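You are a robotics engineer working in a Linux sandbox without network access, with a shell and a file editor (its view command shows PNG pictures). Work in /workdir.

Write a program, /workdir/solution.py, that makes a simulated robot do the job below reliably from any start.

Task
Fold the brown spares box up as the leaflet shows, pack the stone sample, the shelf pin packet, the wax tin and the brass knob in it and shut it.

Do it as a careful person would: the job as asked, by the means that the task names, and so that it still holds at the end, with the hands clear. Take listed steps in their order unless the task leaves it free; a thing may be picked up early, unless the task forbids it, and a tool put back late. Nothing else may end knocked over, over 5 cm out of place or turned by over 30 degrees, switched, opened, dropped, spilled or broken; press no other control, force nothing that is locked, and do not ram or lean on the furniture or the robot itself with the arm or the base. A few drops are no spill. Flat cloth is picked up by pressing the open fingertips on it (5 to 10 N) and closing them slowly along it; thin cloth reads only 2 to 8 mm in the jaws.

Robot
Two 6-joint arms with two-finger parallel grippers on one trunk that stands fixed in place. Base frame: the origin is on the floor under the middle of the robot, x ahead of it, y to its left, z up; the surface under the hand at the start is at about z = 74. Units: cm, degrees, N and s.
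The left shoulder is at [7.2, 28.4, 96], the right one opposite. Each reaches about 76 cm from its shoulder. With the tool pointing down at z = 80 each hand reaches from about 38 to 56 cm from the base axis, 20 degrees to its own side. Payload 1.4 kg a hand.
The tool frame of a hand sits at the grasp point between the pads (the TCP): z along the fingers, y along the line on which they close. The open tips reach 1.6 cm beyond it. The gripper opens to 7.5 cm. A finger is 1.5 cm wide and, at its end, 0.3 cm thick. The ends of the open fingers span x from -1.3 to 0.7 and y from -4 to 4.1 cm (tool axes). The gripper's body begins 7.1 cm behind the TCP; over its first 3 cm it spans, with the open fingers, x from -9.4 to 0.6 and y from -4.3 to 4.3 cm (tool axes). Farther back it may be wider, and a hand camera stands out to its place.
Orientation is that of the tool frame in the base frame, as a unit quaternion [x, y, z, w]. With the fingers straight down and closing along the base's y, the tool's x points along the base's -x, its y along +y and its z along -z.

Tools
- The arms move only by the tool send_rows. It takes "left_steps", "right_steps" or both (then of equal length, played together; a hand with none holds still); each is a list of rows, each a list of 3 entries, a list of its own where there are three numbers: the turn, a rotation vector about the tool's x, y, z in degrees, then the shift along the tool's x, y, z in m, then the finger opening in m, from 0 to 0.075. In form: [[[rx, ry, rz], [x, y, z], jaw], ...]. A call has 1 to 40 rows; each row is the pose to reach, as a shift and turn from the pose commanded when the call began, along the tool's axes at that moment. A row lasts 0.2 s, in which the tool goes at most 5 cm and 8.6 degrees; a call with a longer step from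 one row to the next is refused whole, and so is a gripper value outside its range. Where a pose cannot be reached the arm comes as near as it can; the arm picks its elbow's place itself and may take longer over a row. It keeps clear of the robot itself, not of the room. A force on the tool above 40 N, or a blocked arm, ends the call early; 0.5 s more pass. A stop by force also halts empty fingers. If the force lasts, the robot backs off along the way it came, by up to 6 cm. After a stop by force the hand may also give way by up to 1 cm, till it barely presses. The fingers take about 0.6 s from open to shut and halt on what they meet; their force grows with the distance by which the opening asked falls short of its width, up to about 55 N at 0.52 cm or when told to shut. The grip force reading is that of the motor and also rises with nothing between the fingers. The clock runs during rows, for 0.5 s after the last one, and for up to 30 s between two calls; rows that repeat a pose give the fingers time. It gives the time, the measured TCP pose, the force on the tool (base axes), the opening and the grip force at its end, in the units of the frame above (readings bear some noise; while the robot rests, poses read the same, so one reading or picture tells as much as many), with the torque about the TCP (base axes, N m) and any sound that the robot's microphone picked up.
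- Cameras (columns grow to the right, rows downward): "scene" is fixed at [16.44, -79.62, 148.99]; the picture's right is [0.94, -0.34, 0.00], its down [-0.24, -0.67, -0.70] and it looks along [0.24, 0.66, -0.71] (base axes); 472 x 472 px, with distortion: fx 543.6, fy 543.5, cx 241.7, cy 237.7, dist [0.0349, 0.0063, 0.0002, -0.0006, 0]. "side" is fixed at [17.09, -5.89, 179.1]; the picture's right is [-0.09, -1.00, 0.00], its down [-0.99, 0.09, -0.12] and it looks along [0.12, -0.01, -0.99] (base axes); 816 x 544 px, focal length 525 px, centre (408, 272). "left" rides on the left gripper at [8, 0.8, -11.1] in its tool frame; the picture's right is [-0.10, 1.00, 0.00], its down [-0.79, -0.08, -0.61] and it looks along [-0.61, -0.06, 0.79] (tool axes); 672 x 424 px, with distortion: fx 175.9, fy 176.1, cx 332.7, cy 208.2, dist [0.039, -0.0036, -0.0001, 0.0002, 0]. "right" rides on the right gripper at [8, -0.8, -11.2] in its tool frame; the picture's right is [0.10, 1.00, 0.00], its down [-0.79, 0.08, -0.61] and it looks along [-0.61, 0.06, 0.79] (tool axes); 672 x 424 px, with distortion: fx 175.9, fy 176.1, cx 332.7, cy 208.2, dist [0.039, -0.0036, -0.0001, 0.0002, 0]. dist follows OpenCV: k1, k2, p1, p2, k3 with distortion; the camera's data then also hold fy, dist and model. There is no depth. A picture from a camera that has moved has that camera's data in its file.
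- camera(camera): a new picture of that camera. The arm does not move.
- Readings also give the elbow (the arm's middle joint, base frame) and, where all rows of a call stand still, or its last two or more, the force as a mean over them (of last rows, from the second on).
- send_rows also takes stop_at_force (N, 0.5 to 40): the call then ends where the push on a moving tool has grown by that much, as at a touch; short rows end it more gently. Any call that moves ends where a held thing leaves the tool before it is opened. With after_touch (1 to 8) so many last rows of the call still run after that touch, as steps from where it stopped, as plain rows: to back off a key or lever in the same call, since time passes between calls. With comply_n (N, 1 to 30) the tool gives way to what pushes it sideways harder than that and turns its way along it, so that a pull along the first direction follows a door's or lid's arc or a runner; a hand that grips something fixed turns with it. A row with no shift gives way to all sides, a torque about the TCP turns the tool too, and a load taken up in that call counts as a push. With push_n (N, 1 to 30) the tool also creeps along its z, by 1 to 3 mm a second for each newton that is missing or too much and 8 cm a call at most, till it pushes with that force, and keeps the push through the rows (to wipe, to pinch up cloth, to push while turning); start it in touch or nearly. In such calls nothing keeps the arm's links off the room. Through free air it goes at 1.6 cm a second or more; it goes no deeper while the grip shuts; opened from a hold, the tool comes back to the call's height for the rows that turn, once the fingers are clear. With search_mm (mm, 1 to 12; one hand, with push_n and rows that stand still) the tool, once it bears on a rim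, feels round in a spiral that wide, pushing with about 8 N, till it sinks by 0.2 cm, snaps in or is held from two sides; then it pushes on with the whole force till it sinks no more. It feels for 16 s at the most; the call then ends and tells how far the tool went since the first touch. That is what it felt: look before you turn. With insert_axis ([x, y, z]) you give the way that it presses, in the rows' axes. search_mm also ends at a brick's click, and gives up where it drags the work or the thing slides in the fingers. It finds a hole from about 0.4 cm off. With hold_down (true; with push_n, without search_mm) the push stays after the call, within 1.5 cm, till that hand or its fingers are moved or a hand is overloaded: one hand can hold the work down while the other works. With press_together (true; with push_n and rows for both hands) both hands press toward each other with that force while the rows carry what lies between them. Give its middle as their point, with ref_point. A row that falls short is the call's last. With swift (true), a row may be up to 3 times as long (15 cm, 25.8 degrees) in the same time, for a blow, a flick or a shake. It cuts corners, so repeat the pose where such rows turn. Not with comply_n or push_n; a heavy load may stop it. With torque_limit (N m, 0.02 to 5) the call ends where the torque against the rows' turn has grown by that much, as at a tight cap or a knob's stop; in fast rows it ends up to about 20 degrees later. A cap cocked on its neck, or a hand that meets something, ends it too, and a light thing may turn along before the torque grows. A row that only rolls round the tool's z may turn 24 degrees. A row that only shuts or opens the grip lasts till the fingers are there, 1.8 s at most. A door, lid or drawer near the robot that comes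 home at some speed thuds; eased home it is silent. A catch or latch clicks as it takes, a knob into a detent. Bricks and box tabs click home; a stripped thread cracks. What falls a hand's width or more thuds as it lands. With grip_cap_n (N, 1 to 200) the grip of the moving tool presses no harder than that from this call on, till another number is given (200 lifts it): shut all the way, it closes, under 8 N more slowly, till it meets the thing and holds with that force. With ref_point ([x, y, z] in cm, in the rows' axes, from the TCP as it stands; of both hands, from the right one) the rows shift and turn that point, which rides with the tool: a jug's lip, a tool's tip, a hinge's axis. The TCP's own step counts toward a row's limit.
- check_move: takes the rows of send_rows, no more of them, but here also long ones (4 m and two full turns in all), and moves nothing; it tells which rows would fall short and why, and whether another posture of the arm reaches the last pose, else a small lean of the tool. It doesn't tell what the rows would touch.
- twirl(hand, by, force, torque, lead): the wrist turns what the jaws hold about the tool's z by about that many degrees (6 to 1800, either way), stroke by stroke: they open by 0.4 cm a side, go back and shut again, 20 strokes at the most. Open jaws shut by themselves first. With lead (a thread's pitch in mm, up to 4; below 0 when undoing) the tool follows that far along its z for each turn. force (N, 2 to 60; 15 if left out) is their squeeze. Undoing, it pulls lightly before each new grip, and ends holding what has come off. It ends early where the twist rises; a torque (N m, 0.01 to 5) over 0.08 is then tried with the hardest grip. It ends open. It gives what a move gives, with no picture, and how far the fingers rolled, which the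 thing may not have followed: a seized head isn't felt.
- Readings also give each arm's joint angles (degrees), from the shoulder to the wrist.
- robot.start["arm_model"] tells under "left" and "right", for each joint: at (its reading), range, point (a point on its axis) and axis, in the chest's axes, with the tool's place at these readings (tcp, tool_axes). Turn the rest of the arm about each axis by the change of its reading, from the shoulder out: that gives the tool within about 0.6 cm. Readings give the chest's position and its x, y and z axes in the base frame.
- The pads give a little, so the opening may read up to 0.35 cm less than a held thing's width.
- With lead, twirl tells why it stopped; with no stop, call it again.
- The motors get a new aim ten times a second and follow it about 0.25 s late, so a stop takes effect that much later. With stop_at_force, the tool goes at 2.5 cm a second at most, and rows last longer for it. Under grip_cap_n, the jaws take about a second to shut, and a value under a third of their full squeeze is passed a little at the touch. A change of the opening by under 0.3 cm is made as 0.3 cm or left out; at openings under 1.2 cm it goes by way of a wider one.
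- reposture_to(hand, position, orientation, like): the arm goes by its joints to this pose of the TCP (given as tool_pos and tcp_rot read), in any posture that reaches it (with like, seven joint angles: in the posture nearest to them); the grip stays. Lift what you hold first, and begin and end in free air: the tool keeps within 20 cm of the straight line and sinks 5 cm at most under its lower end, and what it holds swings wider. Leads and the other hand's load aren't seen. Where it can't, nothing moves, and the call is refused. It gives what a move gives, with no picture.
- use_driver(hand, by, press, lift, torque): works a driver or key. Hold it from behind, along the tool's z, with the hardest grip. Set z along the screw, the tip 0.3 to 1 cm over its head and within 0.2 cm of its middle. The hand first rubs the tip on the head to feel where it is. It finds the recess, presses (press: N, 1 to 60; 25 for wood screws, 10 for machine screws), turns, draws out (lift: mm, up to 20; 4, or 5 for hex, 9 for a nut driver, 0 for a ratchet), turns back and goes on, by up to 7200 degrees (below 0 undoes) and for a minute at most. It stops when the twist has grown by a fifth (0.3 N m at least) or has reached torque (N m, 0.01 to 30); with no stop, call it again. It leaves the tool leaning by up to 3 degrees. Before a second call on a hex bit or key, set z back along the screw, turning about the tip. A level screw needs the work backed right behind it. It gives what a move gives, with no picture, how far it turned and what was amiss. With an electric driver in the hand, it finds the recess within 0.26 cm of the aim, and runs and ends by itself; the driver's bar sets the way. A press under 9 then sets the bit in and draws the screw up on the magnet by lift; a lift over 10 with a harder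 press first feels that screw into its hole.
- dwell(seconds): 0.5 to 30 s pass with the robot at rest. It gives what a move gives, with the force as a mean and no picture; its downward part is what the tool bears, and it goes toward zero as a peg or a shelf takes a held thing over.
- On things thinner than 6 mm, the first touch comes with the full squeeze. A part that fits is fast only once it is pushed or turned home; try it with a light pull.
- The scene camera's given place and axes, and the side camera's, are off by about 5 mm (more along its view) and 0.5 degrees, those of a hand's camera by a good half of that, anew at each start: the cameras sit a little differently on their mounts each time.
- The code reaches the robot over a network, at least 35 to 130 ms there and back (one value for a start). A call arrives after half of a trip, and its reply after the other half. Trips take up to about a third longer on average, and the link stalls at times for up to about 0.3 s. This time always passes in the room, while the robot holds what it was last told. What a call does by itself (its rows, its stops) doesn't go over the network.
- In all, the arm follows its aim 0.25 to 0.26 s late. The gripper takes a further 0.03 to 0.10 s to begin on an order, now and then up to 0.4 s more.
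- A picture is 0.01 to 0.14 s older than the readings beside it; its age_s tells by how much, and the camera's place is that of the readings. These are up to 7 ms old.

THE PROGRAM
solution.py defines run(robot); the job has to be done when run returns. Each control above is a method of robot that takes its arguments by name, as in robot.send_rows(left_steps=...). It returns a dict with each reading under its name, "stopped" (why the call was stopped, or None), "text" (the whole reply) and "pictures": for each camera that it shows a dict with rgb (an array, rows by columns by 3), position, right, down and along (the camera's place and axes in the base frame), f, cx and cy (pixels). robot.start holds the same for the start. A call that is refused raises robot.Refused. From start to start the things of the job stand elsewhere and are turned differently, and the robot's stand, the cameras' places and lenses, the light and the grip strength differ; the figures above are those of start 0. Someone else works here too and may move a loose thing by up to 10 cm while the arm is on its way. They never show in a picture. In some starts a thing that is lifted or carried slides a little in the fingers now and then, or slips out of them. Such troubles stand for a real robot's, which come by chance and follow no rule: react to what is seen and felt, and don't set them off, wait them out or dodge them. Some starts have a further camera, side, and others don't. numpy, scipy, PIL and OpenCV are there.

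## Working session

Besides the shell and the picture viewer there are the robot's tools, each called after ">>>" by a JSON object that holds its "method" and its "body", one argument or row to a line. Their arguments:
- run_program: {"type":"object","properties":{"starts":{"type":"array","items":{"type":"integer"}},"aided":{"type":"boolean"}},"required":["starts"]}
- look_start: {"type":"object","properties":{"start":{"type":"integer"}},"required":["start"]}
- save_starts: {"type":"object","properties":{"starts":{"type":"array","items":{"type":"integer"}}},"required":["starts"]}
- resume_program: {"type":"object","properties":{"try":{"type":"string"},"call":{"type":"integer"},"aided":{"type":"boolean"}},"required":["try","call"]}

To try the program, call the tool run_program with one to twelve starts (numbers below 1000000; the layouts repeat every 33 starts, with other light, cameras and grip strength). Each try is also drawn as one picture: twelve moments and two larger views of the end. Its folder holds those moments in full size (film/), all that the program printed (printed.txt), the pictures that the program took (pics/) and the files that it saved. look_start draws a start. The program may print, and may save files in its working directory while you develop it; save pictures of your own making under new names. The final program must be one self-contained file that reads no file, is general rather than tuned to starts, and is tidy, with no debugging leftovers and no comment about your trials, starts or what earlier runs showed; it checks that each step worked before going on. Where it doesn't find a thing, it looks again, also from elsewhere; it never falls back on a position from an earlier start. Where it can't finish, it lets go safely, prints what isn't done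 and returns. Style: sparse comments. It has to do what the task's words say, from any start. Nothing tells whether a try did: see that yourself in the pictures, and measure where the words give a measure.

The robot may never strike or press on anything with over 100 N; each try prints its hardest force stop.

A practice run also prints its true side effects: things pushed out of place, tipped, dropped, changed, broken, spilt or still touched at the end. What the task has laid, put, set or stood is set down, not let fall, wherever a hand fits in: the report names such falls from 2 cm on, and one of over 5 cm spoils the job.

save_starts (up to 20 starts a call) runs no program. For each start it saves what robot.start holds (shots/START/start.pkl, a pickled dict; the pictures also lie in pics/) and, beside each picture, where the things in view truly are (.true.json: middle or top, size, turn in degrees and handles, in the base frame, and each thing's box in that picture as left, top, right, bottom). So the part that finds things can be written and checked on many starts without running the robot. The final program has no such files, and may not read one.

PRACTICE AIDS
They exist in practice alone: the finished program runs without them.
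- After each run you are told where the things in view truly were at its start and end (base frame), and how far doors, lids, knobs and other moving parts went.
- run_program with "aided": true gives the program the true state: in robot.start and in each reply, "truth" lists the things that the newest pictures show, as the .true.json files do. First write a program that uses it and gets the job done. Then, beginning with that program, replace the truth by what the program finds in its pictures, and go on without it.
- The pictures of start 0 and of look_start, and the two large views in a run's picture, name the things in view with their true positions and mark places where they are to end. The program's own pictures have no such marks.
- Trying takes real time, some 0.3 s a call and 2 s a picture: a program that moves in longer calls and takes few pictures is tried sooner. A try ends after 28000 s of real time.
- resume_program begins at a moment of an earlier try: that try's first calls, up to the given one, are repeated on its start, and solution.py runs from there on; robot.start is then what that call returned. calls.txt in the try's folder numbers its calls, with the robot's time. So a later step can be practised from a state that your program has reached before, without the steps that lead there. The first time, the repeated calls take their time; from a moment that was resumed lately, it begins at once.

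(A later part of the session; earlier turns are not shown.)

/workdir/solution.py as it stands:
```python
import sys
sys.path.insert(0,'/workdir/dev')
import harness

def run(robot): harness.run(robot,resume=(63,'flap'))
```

>>> {"method": "resume_program", "body": {
  "try": "063_start59",
  "call": 329,
  "aided": true
}}

```text
start 59: the program ran to its end; ended at 961 s after 197 calls; force stops 0; side effects: none; picture: runs/071_start59/film.png
truly, at the start (base frame, cm): brown spares box middle [41.5, -5.5, 74.1], turned -79.0 degrees; stone sample middle [40.3, 16.8, 74.9], turned 161.0 degrees; brown spares box inside top [41.7, -5.5, 74.2], turned -79.0 degrees; shelf pin packet middle [56.4, 29.8, 74.9], turned -107.0 degrees; wax tin middle [63.5, -22.2, 74.9], turned 173.0 degrees; brass knob middle [38.3, -34.8, 75.0], turned -73.0 degrees; brown spares box wall top middle [29.4, -7.8, 74.1], turned to -0.0 degrees (shut 90.0, open 0.0); brown spares box inner wall middle [26.6, -8.3, 74.1], turned to -0.0 degrees (shut 90.0, open 0.0); brown spares box front wall middle [32.1, -7.3, 74.1], turned to -0.0 degrees (shut 90.0, open 0.0); brown spares box right front ear middle [34.4, -19.8, 74.1], turned to -0.0 degrees (shut 90.0, open 0.0); brown spares box right side middle [43.9, -18.0, 74.1], turned to 0.0 degrees (shut 90.0, open 0.0); brown spares box left front ear middle [29.7, 5.2, 74.1], turned to -0.0 degrees (shut 90.0, open 0.0); brown spares box left side middle [39.2, 7.0, 74.1], turned to 0.0 degrees (shut 90.0, open 0.0); brown spares box back wall middle [51.0, -3.7, 74.1], turned to -0.0 degrees (shut 90.0, open 0.0); brown spares box right back ear middle [53.2, -16.2, 74.1], turned to 0.0 degrees (shut 90.0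, open 0.0); brown spares box left back ear middle [48.5, 8.7, 74.1], turned to 0.0 degrees (shut 90.0, open 0.0)
truly, at the end (base frame, cm): brown spares box middle [38.4, -0.1, 74.1], turned -91.0 degrees; stone sample middle [40.8, 4.1, 75.1], turned -1.0 degrees; brown spares box inside top [38.5, -0.1, 74.2], turned -91.0 degrees; shelf pin packet middle [35.6, 5.1, 75.1], turned 88.0 degrees; wax tin middle [40.6, -5.2, 75.1], turned -114.0 degrees; brass knob middle [35.2, -5.4, 75.2], turned -66.0 degrees; brown spares box left lid wing middle [38.7, 9.5, 77.0], turned to 93.1 degrees (shut 90.0, open 0.0); brown spares box left side middle [38.6, 10.0, 76.7], turned to 89.4 degrees (shut 90.0, open 0.0); brown spares box right lid wing middle [38.3, -9.7, 77.0], turned to 96.2 degrees (shut 90.0, open 0.0); brown spares box right side middle [38.2, -10.2, 76.7], turned to 89.4 degrees (shut 90.0, open 0.0); brown spares box left front ear middle [31.8, 7.2, 76.7], turned to 89.6 degrees (shut 90.0, open 0.0); brown spares box right front ear middle [31.5, -7.2, 76.7], turned to 89.6 degrees (shut 90.0, open 0.0); brown spares box wall top middle [31.6, 0.0, 79.3], turned to 89.1 degrees (shut 90.0, open 0.0); brown spares box lid middle [38.8, -0.1, 79.0], turned to 92.7 degrees (shut 90.0, open 0.0); brown spares box left back ear middle [45.3, 7.1, 76.7], turned to 89.6 degrees (shut 90.0, open 0.0); brown spares box right back ear middle [45.0, -7.6, 76.7], turned to 89.6 degrees (shut 90.0, open 0.0)
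truly, parts that move: brown spares box wall top turns from 90 (shut) to 0 (open) degrees: -0 at the start, -0 to 136 on the way, 89.1 at the end; brown spares box inner wall turns from 90 (shut) to 0 (open) degrees: -0 at the start, -0 to 104.7 on the way, 90.1 at the end; brown spares box front wall turns from 90 (shut) to 0 (open) degrees: -0 at the start, -0 to 90.5 on the way, 89.5 at the end; brown spares box right front ear turns from 90 (shut) to 0 (open) degrees: -0 at the start, -27.7 to 145.8 on the way, 89.6 at the end; brown spares box right side turns from 90 (shut) to 0 (open) degrees: 0 at the start, 0 to 150 on the way, 89.4 at the end; brown spares box left front ear turns from 90 (shut) to 0 (open) degrees: -0 at the start, -27.7 to 145.9 on the way, 89.6 at the end; brown spares box left side turns from 90 (shut) to 0 (open) degrees: 0 at the start, 0 to 149.7 on the way, 89.4 at the end; brown spares box back wall turns from 90 (shut) to 0 (open) degrees: -0 at the start, -2.1 to 90.5 on the way, 90 at the end
```

```bash
cd /workdir; for d in runs/070_* runs/071_*; do echo == $d; grep "THING\|TROUBLE\|STATE\|NEAR\|TABLE" $d/log.txt | cut -c1-130; done
```

```text
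== runs/070_start51
   THING sample 22.9,33.9,81 err 0.4,0.3 -1
   THING sample 23.1,34.1,82 err 0.6,0.5 0
TROUBLE pack the stone sample: the stone sample slipped out of the fingers
   THING sample 27.2,33.1,4 err 0.4,0.2 1
   THING sample 27.8,32.9,2 err 1.0,-0.0 -1
   THING sample 27.9,32.9,2 err 1.1,-0.0 -1
   THING sample 40.9,3.6,87 err 0.6,-1.0 -3
STATE stone call 427 t 802 | 38.2,0.0,0 RFE:90 LBE:86 LS:89 RS:89 front:90 top:89 inner:90 LW:96 LFE:90 back:39 lid:20 RBE:86 flap
   THING packet 37.9,30.1,91 err 0.7,-0.2 1
   THING packet 37.9,30.0,91 err 0.7,-0.3 1
   THING packet 35.7,-4.5,179 err 0.3,-0.7 -1
STATE pin call 442 t 834 | 38.2,0.0,0 RFE:90 LBE:86 LS:89 RS:89 front:90 top:89 inner:90 LW:96 LFE:90 back:39 lid:20 RBE:86 flap:6
   THING tin 38.2,-30.0,12 err 0.0,-0.3 0
   THING tin 38.2,-29.9,8 err -0.0,-0.2 0
   THING tin 40.9,-5.4,-17 err 0.5,-0.2 0
STATE wax call 457 t 862 | 38.2,0.0,0 RFE:90 LBE:86 LS:89 RS:89 front:90 top:89 inner:90 LW:96 LFE:90 back:39 lid:20 RBE:86 flap:6
   THING knob 22.6,-30.1,11 err 0.0,-0.3 0
TROUBLE pack the brass knob: a move was stopped: out of reach
   THING knob 22.6,-30.2,20 err 0.0,-0.4 0
TROUBLE pack the brass knob: a move was stopped: out of reach
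TROUBLE pack the brass knob: a move was stopped: out of reach
TROUBLE pack the brass knob: a move was stopped: out of reach
TROUBLE pack the brass knob: a move was stopped: out of reach
TROUBLE pack the brass knob: a move was stopped: out of reach
   THING knob 22.6,-30.1,14 err 0.0,-0.3 0
TROUBLE pack the brass knob: a move was stopped: out of reach
STATE fail call 518 t 966 | 38.2,0.0,0 RFE:90 LBE:86 LS:89 RS:89 front:90 top:89 inner:90 LW:96 LFE:90 back:39 lid:20 RBE:86 flap:
== runs/071_start59
   THING sample 48.1,29.8,-2 err 0.2,0.2 -2
   THING sample 48.3,29.8,-1 err 0.4,0.2 -1
TROUBLE pack the stone sample: the stone sample slipped out of the fingers
   THING sample None
   THING sample 37.0,14.4,89 err 0.1,0.2 -4
   THING sample 37.2,13.8,92 err 0.3,-0.4 -1
   THING sample 37.0,13.4,90 err 0.1,-0.8 -3
   THING sample 28.9,30.1,3 err 0.2,0.3 2
   THING sample 29.0,30.1,0 err 0.3,0.3 -1
   THING sample 29.1,30.0,1 err 0.4,0.2 0
TROUBLE pack the stone sample: the stone sample slipped out of the fingers
   THING sample 31.1,26.8,-11 err 0.1,0.6 2
   THING sample 31.5,26.6,-12 err 0.5,0.4 1
   THING sample 31.5,26.3,167 err 0.5,0.1 0
   THING sample 41.0,3.4,90 err 0.2,-0.7 1
STATE stone call 425 t 800 | 38.4,-0.1,-1 top:89 inner:90 front:90 RFE:90 RS:89 LFE:90 LS:89 back:38 RBE:86 LBE:86 RW:96 LW:93 lid
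   THING packet 38.4,29.9,95 err 0.0,0.4 2
   THING packet 38.5,29.9,94 err 0.1,0.4 1
   THING packet 35.2,5.2,108 err -0.4,0.1 -70
TROUBLE pack the shelf pin packet: the shelf pin packet does not lie well in the box
   THING packet 35.6,5.2,1 err -0.0,0.2 3
STATE pin call 457 t 846 | 38.4,-0.1,-1 top:89 inner:90 front:90 RFE:90 RS:89 LFE:90 LS:89 back:38 RBE:86 LBE:86 RW:96 LW:93 lid:2
   THING tin 46.3,-27.8,10 err 0.5,0.2 0
   THING tin 46.2,-27.8,-1 err 0.5,0.2 0
   THING tin 40.9,-4.6,8 err 0.3,0.6 0
STATE wax call 473 t 877 | 38.4,-0.1,-1 top:89 inner:90 front:90 RFE:90 RS:89 LFE:90 LS:89 back:38 RBE:86 LBE:86 RW:96 LW:93 lid:2
   THING knob 38.9,-34.6,16 err 0.6,0.2 0
   THING knob 38.9,-34.5,-18 err 0.6,0.3 0
   THING knob 35.3,-5.2,-8 err 0.1,0.2 0
STATE brass call 488 t 904 | 38.4,-0.1,-1 top:89 inner:90 front:90 RFE:90 RS:89 LFE:90 LS:89 back:38 RBE:86 LBE:86 RW:96 LW:93 lid
STATE shut call 526 t 960 | 38.4,-0.1,-1 top:89 inner:90 front:90 RFE:90 RS:89 LFE:90 LS:89 back:90 RBE:90 LBE:90 RW:96 LW:93 lid:
```

```bash
cd /workdir
awk '/STATE wax/,0' runs/070_start51/log.txt | cut -c1-260 | head -32; grep -n -B4 "THING packet 35.2" runs/071_start59/log.txt | cut -c1-150
```

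```text
STATE wax call 457 t 862 | 38.2,0.0,0 RFE:90 LBE:86 LS:89 RS:89 front:90 top:89 inner:90 LW:96 LFE:90 back:39 lid:20 RBE:86 flap:66 RW:96
458 pick:1100 R -15.6,-29.7,10.2 e0.0,0.2,0.0 w7.44 F[ 1  0 -1] | 38.2,0.0,0 
   THING knob 22.6,-30.1,11 err 0.0,-0.3 0
   >> right hand out of reach, approached as far as the arm can: row 1 (row 1: the arm would meet the robot's body; short by 2.0 cm and 0.0 degrees)
460 pick:1110 R -15.7,-29.7,10.0 e0.0,0.0,0.0 w7.44 F[1 1 1] | 38.2,0.0,0 
TROUBLE pack the brass knob: a move was stopped: out of reach
461 release:2036 L -5.2,25.3,15.1 e-0.0,0.1,-0.0 w7.51 F[1 0 0] | 38.2,0.0,0 
462 release:2036 R -15.6,-29.7,10.0 e0.0,0.0,0.0 w7.44 F[1 0 0] | 38.2,0.0,0 
463 retreat:2046 L -6.0,27.3,18.0 e-0.1,0.0,-0.0 w7.51 F[ 2 -1  0] | 38.2,0.0,0 
465 retreat:2046 R -5.2,-26.8,18.2 e0.1,0.0,0.2 w7.44 F[-2  0 -2] | 38.2,0.0,0 
467 go_home:1048 L -4.5,25.2,15.0 e0.3,-0.0,-0.0 w7.51 F[-2  1  0] | 38.2,0.0,0 
468 pick:1100 R -15.6,-30.1,10.2 e0.0,-0.1,0.0 w7.44 F[2 0 1] | 38.2,0.0,0 
   THING knob 22.6,-30.2,20 err 0.0,-0.4 0
   >> right hand out of reach, approached as far as the arm can: row 1 (row 1: the arm would meet the robot's body; short by 2.0 cm and 0.0 degrees)
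470 pick:1110 R -15.5,-30.1,10.1 e0.0,0.0,0.0 w7.44 F[ 0 -1  1] | 38.2,0.0,0 
TROUBLE pack the brass knob: a move was stopped: out of reach
471 release:2036 L -4.4,25.3,15.0 e0.1,0.0,0.1 w7.51 F[-4  2 -1] | 38.2,0.0,0 
472 release:2036 R -15.5,-30.1,10.0 e-0.0,-0.0,-0.0 w7.44 F[-1  0  0] | 38.2,0.0,0 
473 retreat:2046 L -5.9,27.3,18.0 e-0.0,0.0,-0.0 w7.51 F[ 4 -1  1] | 38.2,0.0,0 
475 retreat:2046 R -5.1,-26.9,17.9 e0.1,-0.1,-0.1 w7.44 F[-3  0  0] | 38.2,0.0,0 
477 go_home:1048 L -4.6,25.3,15.0 e0.2,0.0,-0.0 w7.51 F[-3  1  0] | 38.2,0.0,0 
   >> right hand out of reach, approached as far as the arm can: row 9 (row 9: the arm would meet the robot's body; short by 0.4 cm and 2.0 degrees)
478 pick:1100 R -15.4,-30.0,10.3 e0.0,0.0,0.0 w7.44 F[1 0 0] | 38.2,0.0,0 
TROUBLE pack the brass knob: a move was stopped: out of reach
479 release:2036 L -4.5,25.3,15.0 e0.0,-0.0,0.0 w7.51 F[-2  1  0] | 38.2,0.0,0 
480 release:2036 R -15.2,-30.0,10.3 e0.1,-0.0,-0.0 w7.44 F[2 0 1] | 38.2,0.0,0 
481 retreat:2046 L -5.8,27.2,17.9 e0.0,-0.1,-0.1 w7.51 F[ 2 -1  1] | 38.2,0.0,0 
483 retreat:2046 R -5.0,-27.1,18.1 e0.3,-0.3,0.1 w7.44 F[-4 -1 -1] | 38.2,0.0,0 
485 go_home:1048 L -4.5,25.3,15.1 e0.3,0.1,0.1 w7.51 F[-3  0  0] | 38.2,0.0,0 
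   >> right hand out of reach, approached as far as the arm can: row 9 (row 9: the arm would meet the robot's body; short by 0.4 cm and 2.0 degrees)
486 pick:1100 R -15.4,-29.9,10.2 e0.0,0.0,0.0 w7.44 F[ 2  1 -1] | 38.2,0.0,0 
TROUBLE pack the brass knob: a move was stopped: out of reach
79-435 set_down:1137 L -3.0,5.1,0.7 e-0.1,0.2,-0.0 w5.35 F[ 0 -2  3] | 38.4,-0.1,-1 
80-436 set_down:1139 L -2.9,5.0,0.7 e0.0,0.1,-0.0 w6.24 F[-2  0  2] | 38.4,-0.1,-1 
81-437 set_down:1141 L -3.0,4.9,6.8 e-0.1,-0.0,0.1 w6.24 F[ 2 -1 -2] | 38.4,-0.1,-1 
82-438 put_in:1865 L -2.1,4.9,8.8 e-0.1,-0.1,0.1 w7.49 F[-1  0 -2] | 38.4,-0.1,-1 
83:   THING packet 35.2,5.2,108 err -0.4,0.1 -70
```

```bash
cd /workdir; ls; ls src dev | head -100; wc -l src/*.py; cat S.sh; cat dev/mk.sh
```

```text
B.sh
L.sh
S.sh
T.sh
dev
last.sh
pics
runs
shots
show_true.py
solution.py
src
start0
v
dev:
__pycache__
aid.py
arm.py
base.py
cam.py
cams.pkl
dry.py
dry2.py
e1.py
e2.py
e3.py
ed.py
exp.py
exp_lid.py
fake.py
flatfit.py
harness.py
job.py
job_061.py
job_062.py
job_063.py
kin.py
map2.pkl
mk.sh
model.py
o1.txt
o2.txt
src_062
src_063
steps.py
t1.py
t10.py
t11.py
t12.py
t13.py
t14.py
t15.py
t16.py
t17.py
t18.py
t19.py
t2.py
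t20.py
t21.py
t22.py
t23.py
t24.py
t25.py
t26.py
t27.py
t28.py
t29.py
t3.py
t30.py
t31.py
t32.py
t33.py
t4.py
t5.py
t6.py
t7.py
t8.py
t9.py
tools.py
truths.py
vw.py

src:
a_geometry.py
b_arm.py
c_vision.py
d_cell.py
e_things.py
f_blank.py
g_walls.py
h_lid.py
z_run.py
  211 src/a_geometry.py
  137 src/b_arm.py
  359 src/c_vision.py
  254 src/d_cell.py
  209 src/e_things.py
  137 src/f_blank.py
  331 src/g_walls.py
  363 src/h_lid.py
   78 src/z_run.py
 2079 total
#!/bin/sh
# S.sh 'args': stub solution calling the harness
/workdir/dev/mk.sh
cat > /workdir/solution.py <<X
import sys
sys.path.insert(0,'/workdir/dev')
import harness
$2
def run(robot): harness.run(robot,$1)
X
#!/bin/sh
cat /workdir/src/[a-z]_*.py > /workdir/dev/job.py
```

```bash
cd /workdir; cat src/h_lid.py
```

```text
# ---------------------------------------------------------------- folding the back wall and the lid

LID_X = 6.87
LEANING = 28
LID_PLACE = flat(38.3, 0, 0)
UPRIGHT = frames({'back': 90})
AT_WING = (15, 25, 35), (-3, 14, 18)
FROM_AFAR = (45, 5, 80), (-1, 21, 9)
AT_FLAP = (45, 18, 70), (-6, 17, 10)
AT_LID = (25, 15, 70), (2, 17, 17)


def as_on(panel, **angles):
    """Carries poses that are meant for the upright lid along with one of its panels."""
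    return frames(angles)[panel] @ inv(UPRIGHT[panel])


def lid_frame(cell):
    return cell.box @ as_on('lid', **cell.angles)


def tip_back(cell, attempt, hand):
    """Tips the box onto its back wall, which creases it and lifts the lid off the table."""
    other, G = OTHER[hand], side_grip(cell, hand, 3, 50, 88)

    def tipped(a, box=WORLD):
        return box @ shift(z=min(a / 25, 0.7)) @ about(ry(a), (6.95, 0, 0)) @ G, 0

    if not cell.reaches({hand: [(drawn_back(G, 8), 4), (G, 4)]}, cell.box):
        keep_in_place(cell, 0.5)
    if is_cramped(cell):
        hold_out(cell, other, side_grip(cell, other, -1), 40)
        take_card(cell, hand, G)
        let_go(cell, other)
        go_home(cell, other)
    else:
        go_home(cell, other)
        take_card(cell, hand, G)
    start, cell.box = cell.box, flat(33, -4, 37)
    cell.move(hand, *[tipped(37 * k ** 0.7, blend(start, cell.box, k)) for k in sweep(0.1, 1, 0.1)],
              frame=WORLD, speed=1.5)
    cell.move(hand, *[tipped(a) for a in sweep(40, 92, 6.5)])
    cell.wait(4)
    cell.move(hand, *[tipped(a) for a in sweep(92, 35, 8)])
    cell.box = shift(4) @ cell.box
    cell.move(hand, *[tipped(a) for a in sweep(30, 2, 6)], hold=1)
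    cell.move(hand, (cell.aim(hand), 3), hold=2)
    cell.move(hand, (raised(cell.aim(hand), 9), 3))
    cell.angles['back'] = 31


def start_back(cell):
    fold_till(cell, {'back': Crease(0, 60, 31, 20), 'lid': Crease(-8, 20, 3)}, tip_back, 'left',
              stops=[AT_LID, FROM_FRONT])


def raise_lid(cell, hand):
    """Pinches the lid across a wing, stands it up and draws the box square to the robot."""
    g = SIDE[hand]
    G = pinch((-sin(33), -g * cos(33), 0), (1, 0, 0), (18.7, g * 8.5, CARD / 2))

    def grip(slope):
        return frames({'back': slope - 5, 'lid': 5})['lid'] @ G

    slope = cell.angles['back'] + cell.angles['lid']
    take_card(cell, hand, frames(cell.angles)['lid'] @ G, gap=5)
    cell.move(hand, *[(grip(a), 0) for a in sweep(slope + 5, 70, 7)], hold=1)
    cell.box = flat(34, 0, 0)
    cell.move(hand, (grip(90), 0), speed=1.5, spin=4, hold=1)
    cell.settle(hand)
    cell.box = flat(33.4, 0, 0)
    cell.angles.update(back=80, lid=9)


def top_grip(hand):
    return astride(hand, LID_X, 15.6, 0, y=5.5, roll=35)[0]


def check_lid(cell, hand, **more):
    """A look by the free hand while the other holds the lid."""
    return look(cell, {'back': Crease(68, 92), 'lid': Crease(-4, 24), **more}, [AT_WING, AT_LID], [hand])


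def hand_over(cell, hand):
    """This hand takes the lid by its top, and the other lets go."""
    for tries_left in 2, 1, 0:
        P = inv(cell.box) @ lid_frame(cell) @ top_grip(hand)
        try:
            travel(cell, {hand: (drawn_back(P, 10), 4)})
            take_card(cell, hand, P)
            return let_go(cell, OTHER[hand], 3.5, 10)
        except Trouble:
            if not tries_left:
                raise
            let_go(cell, hand, 4, 10)
            check_lid(cell, hand)


def fold_wing(cell, hand):
    """Sweeps the wing round till it lies nearly flat on the lid, so that it springs back to square."""
    g, name = SIDE[hand], hand + ' wing'

    def tip(a, r=3.1):
        return at(ry(-np.interp(a, (60, 150), (0, 20))) @ lean(hand, 45, 0, 90),
                  (LID_X - r * sin(a), g * (9.75 + r * cos(a)), 14), 0)

    for attempt in range(4):
        frame, rest = lid_frame(cell), cell.angles.get(name, 0)
        start = tip(rest - 35, 4)
        travel(cell, {hand: (drawn_back(start[0], 6), 0)}, frame)
        cell.move(hand, start, *[tip(a) for a in sweep(rest - 10, 182 + 4 * attempt, 15)], frame=frame, speed=1)
        cell.settle(hand, 0.7)
        cell.wait(4 + 2 * attempt)
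        cell.relax(hand)
        cell.move(hand, *[tip(a) for a in (160, 130, 100, 70)], tip(60, 5), (drawn_back(tip(60, 5)[0], 5), 0),
                  frame=frame, speed=1.5)
        cell.angles[name] = 90
        if not check_lid(cell, hand, **{name: Crease(-10, 115, 93, 89)}):
            return
    raise Trouble(f'the {name} does not stay folded')


def take_front(cell, hand):
    take_card(cell, hand, astride(hand, -6.65, 2.8, 0, y=6, roll=35)[0], 30, 5, 0.9)


def crease_hinge(cell, hand):
    """With the lid held by its top and the box by its front, bends its hinge and brings it back."""
    G = top_grip(hand)

    def grip(back, lid):
        return as_on('lid', back=back, lid=lid) @ G, 0

    cell.box = LID_PLACE
    cell.move(hand, grip(80, 9), speed=1.5, hold=1)
    cell.settle(hand)
    take_front(cell, OTHER[hand])
    cell.relax(hand)
    cell.move(hand, *[grip(90 - a, a) for a in sweep(10, 50, 6.5)])
    cell.wait(3)
    cell.move(hand, grip(50, 40), grip(60, 31), hold=1)
    cell.angles.update(back=60, lid=31)


def fold_flap(cell, hand):
    """Slides the fingers up the lid onto the flap and bends it, while the other hand still holds the box."""
    G = astride(hand, LID_X, 19.6, 0, y=3.5, roll=22)[0]

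    def grip(back, lid, flap):
        taut = 0.3 * ramp(flap, 0, 24)
        return shift(taut / 2, 0, taut) @ as_on('flap', back=back, lid=lid, flap=flap) @ G

    cell.move(hand, (cell.aim(hand), 1.2), (grip(60, 31, 0), 1.2), speed=2, hold=2)
    cell.settle(hand, 0.7, 0.8)
    shut_on_card(cell, hand, (cell.aim(hand), 1.2))
    cell.relax(hand)
    cell.move(hand, *[(grip(60 - 25 * k, 31 - 13 * k, 120 * k), 0) for k in sweep(0.1, 1, 0.1)])
    cell.wait(3)
    cell.move(hand, *[(grip(35 + 7 * k, 18 + 10 * k, 120 - 53 * k), 0) for k in sweep(0.25, 1, 0.25)])
    let_go(cell, hand, 2.5, 6)
    let_go(cell, OTHER[hand])
    cell.angles.update(back=34, lid=26, flap=65)


def look_at_lid(cell):
    creases = {'back': Crease(20, 95), 'lid': Crease(0, 100), 'flap': Crease(-10, 120, 65, 45),
               'left wing': Crease(60, 115), 'right wing': Crease(60, 115)}
    return look(cell, creases, [AT_LID, AT_WING])


def put_lid_up(cell):
    try:
        raise_lid(cell, 'left')
    except Trouble:
        withdraw(cell)
        look(cell, {'back': Crease(0, 80), 'lid': Crease(-8, 30)}, [AT_LID, FROM_FRONT])
        raise
    check_lid(cell, 'right')


def put_wing_in(cell, hand):
    hand_over(cell, OTHER[hand])
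    fold_wing(cell, hand)


def put_flap_in(cell):
    crease_hinge(cell, 'left')
    fold_flap(cell, 'left')
    if look_at_lid(cell):
        raise Trouble('the flap does not stay folded')


# ---------------------------------------------------------------- packing and shutting

def free_slot(cell, hand, name):
    """The place in the thing's row that is nearest to this hand and has room for thing and fingertips."""
    (width, length, _), (x, yaw) = THINGS[name].size, THINGS[name].slot
    half = np.array([width / 2 + 0.9, length / 2] if yaw else [length / 2, width / 2 + 0.9])
    taken = [apply(inv(cell.box) @ P, solid(other))[:, :2] for other, P in cell.things.items()
             if other != name and is_packed(cell, other)]

    def room(y):
        return sum(min(0.6, np.maximum(c.min(0) - (x, y) - half, (x, y) - half - c.max(0)).max()) for c in taken)
    most = min(5.2, 7.6 - (length if yaw else width) / 2)
    return x, max(SIDE[hand] * sweep(most, -most, 0.4), key=room), yaw


def put_in(cell, name):
    """Carries the thing low to the box, over its wall, and sets it down in its row."""
    hand, G = pick(cell, name)
    x, y, yaw = free_slot(cell, hand, name)
    start, g, inside = cell.things[name] @ G, SIDE[hand], is_packed(cell, name)
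    cell.things[name] = None

    def over(x, y, z, yaw=yaw):
        return cell.box @ pose(lean(hand, 0, 0, yaw), (x, y, G[2, 3] + CARD + z))

    if not inside:
        beside = over(-3, g * 19, 2.8)
        halfway = pose(over(0, 0, 0, 20)[:3, :3], (raised(start, 2.8)[:3, 3] + beside[:3, 3]) / 2)
        carry(cell, hand, name, [raised(start, 2.8), halfway, beside], speed=2)
    high = raised(start, 6.8) if inside else over(-3, g * 17, 6.8)
    carry(cell, hand, name, [high, over(x - 1, y, 6.8), over(x, y, 3)], speed=2, hold=1)
    set_down(cell, hand, name, over(x, y, 0), 0.9, 6)
    cell.move(hand, (over(-2, (y + g * 5) / 2, 8), OPEN), frame=WORLD, hold=1)
    cell.things[name] = spot_near(cell, hand, name, cell.box, 10)
    go_home(cell, hand)


def pack(cell, name):
    """Packs the thing from wherever it lies, clear of where the wings and the flap will come down."""
    if cell.things[name] is None:
        look_at_lid(cell)
        search(cell, [name])
    if is_packed(cell, name):
        if approach(cell, name)[0] is None:
            return
    elif card_distance(placed(cell.box, cell.angles), [cell.things[name][:3, 3]])[0] < radius(name) + 5:
        park(cell, name)
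        look_at_lid(cell)
    put_in(cell, name)
    if cell.things[name] is None:
        search(cell, [name])
    corners = apply(inv(cell.box) @ cell.things[name], solid(name))
    if not is_packed(cell, name) or corners[:, 0].min() < -6 or abs(corners[:, 1]).max() > 9.1:
        cell.things[name] = None
        raise Trouble(f'the {name} does not lie well in the box')


def square_up(cell):
    """Draws the open box back to its place by the front wall, if it has slid or turned."""
    x, y, _, _, _, yaw = difference(LID_PLACE, cell.box) / (1 if cell.angles['lid'] < LEANING else 0.6)
    if (not -1.2 < x < 1.5 or abs(y) > 3 or abs(yaw) > 6) and cell.angles['back'] < 60:
        hand = 'left' if yaw < 0 else 'right'
        take_front(cell, hand)
        slide_to(cell, hand, LID_PLACE)
        let_go(cell, hand)
        look_at_lid(cell)


def on_lid(hand, back, lid, spot, gap=0.45):
    """The shut fingertips on the outside of the lid."""
    p = apply(frames({'back': back, 'lid': lid})['lid'], (spot, SIDE[hand] * 4.5, -gap))
    return at(lean(hand, 52, -10, 90) if spot < 15 else lean(hand, 45, -8, 90), p, 0)


def push_lid(cell, hand, *way):
    cell.move(hand, *way, speed=0.8, hold=1)
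    if norm(cell.arms[hand].miss()) > 1.5:
        raise Trouble('the lid jams')


def tuck_flap(cell, hand, depth):
    """Guides the flap's edge in behind the front wall while the other hand pushes the half-shut lid down."""
    pusher = OTHER[hand]

    def tuck(x, z, pitch=30, y=-2):
        return astride(hand, x, z, 0, 0, pitch, y, 50)

    spot = np.clip(apply(inv(frames(cell.angles)['lid']), cell.tip(pusher))[0], 17.5, 24)
    push_lid(cell, pusher, on_lid(pusher, 90, 60, spot))
    cell.settle(pusher)
    x, _, z = apply(frames({**cell.angles, 'lid': 60})['flap'], (29.85, 0, 0))
    cell.move(hand, tuck(x - 1.5, 11, 20, 13), tuck(x - 1.5, z - 1.6, 20, 8), tuck(x - 1.3, z - 1.6, 25))
    for stop in (x, z - 1.6), ((x + depth) / 2, z / 2 + 2.3), (depth, 6.6):
        cell.arms[hand].trim(0.7, 1.2)
        cell.move(hand, tuck(*stop), speed=0.6)
    cell.settle(hand, 0.7, 1.2)
    cell.move_both({pusher: [on_lid(pusher, 90, a, spot) for a in (72, 77)],
                    hand: [tuck(depth, 6.6), tuck(depth - 0.2, 6.5)]}, speed=0.4, hold=1)
    cell.settle(pusher, 0.7, 1)
    cell.relax(hand)
    cell.move(hand, tuck(-7.8, 7.2), tuck(-8, 12, 15, 14))
    push_lid(cell, pusher, on_lid(pusher, 90, 84, spot))
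    return spot


def half_shut(cell, hand):
    """If the lid leans far over, the other hand brings the back wall up, or the wings would land on the back ears."""
    rest, helper = cell.angles['lid'], OTHER[hand]
    if rest < LEANING:
        way = (65, rest + 8, 18.6), (78, rest + 13, 19.4), (90, rest + 17, 20.2), (90, 59, 20)
        return push_lid(cell, hand, *[on_lid(hand, *stop) for stop in way])

    def beside(back, lid):
        return shift(0, SIDE[helper] * 10, 2) @ on_lid(helper, back, lid, 13.2, 1.6)[0], 0

    push_lid(cell, hand, on_lid(hand, 55, 50, 20.3))
    travel(cell, {helper: beside(55, 50)})
    cell.move(helper, on_lid(helper, 55, 50, 13.2, 1.6), speed=1.5, hold=1)
    cell.settle(helper, 0.7, 1)
    way = (62, 42), (74, 36), (86, 40), (90, 48), (90, 59)
    cell.move_both({h: [on_lid(h, *stop, spot) for stop in way] for h, spot in ((hand, 20.3), (helper, 13.2))},
                   speed=0.5, hold=1)
    cell.relax(helper)
    cell.move(helper, on_lid(helper, 90, 59, 13.2, 1.6), beside(90, 59))


def bring_lid_down(cell, hand):
    """Pushes the lid over till it is half shut, has the flap tucked in, and presses the lid home."""
    half_shut(cell, hand)
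    start = cell.box
    for depth in -5.25, -4.95, -4.7:
        cell.angles.update(back=90, lid=60)
        look(cell, {'lid': Crease(30, 80)}, [AT_FLAP], [OTHER[hand]])
        if (apart(start, cell.box) > (2, 7)).any():
            raise Trouble('the box slides away under the push')
        try:
            spot = tuck_flap(cell, OTHER[hand], depth)
            push_lid(cell, hand, on_lid(hand, 90, 95, spot))
            cell.wait(5)
            cell.relax(hand)
            return cell.move(hand, on_lid(hand, 90, 90, spot, 10))
        except Trouble as trouble:
            print(trouble)
            cell.relax(hand)
            cell.move(hand, on_lid(hand, 90, 59, 20), speed=0.8, hold=1)
    raise Trouble('the flap does not go in')


def shut_lid(cell, attempt, hand):
    """One hand comes in behind the lid and shuts it; if it can't, it lets the lid back gently."""
    def behind(y):
        x, _, z = apply(frames(cell.angles)['lid'], (25.35, 0, 0))
        return at(lean(hand, 45, 12, 90), (x + 2.4, SIDE[hand] * y, z - 1.6), 0)

    square_up(cell)
    travel(cell, {hand: behind(16), OTHER[hand]: astride(OTHER[hand], -8, 12, 0, 0, 15, 18, 50)})
    cell.move(hand, behind(5.5), speed=2)
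    try:
        bring_lid_down(cell, hand)
    except Trouble:
        cell.move(hand, *[on_lid(hand, back, 42, 20) for back in (85, 65, 45, 30)], speed=1)
        raise
    cell.wait(3)


def shut(cell):
    look_at_lid(cell)
    creases = {'back': Crease(20, 95, 88, 80), 'lid': Crease(10, 100, 93, 86), 'flap': Crease(0, 110, 87)}
    fold_till(cell, creases, shut_lid, 'left', stops=[FROM_AFAR, AT_LID, AT_WING])
```

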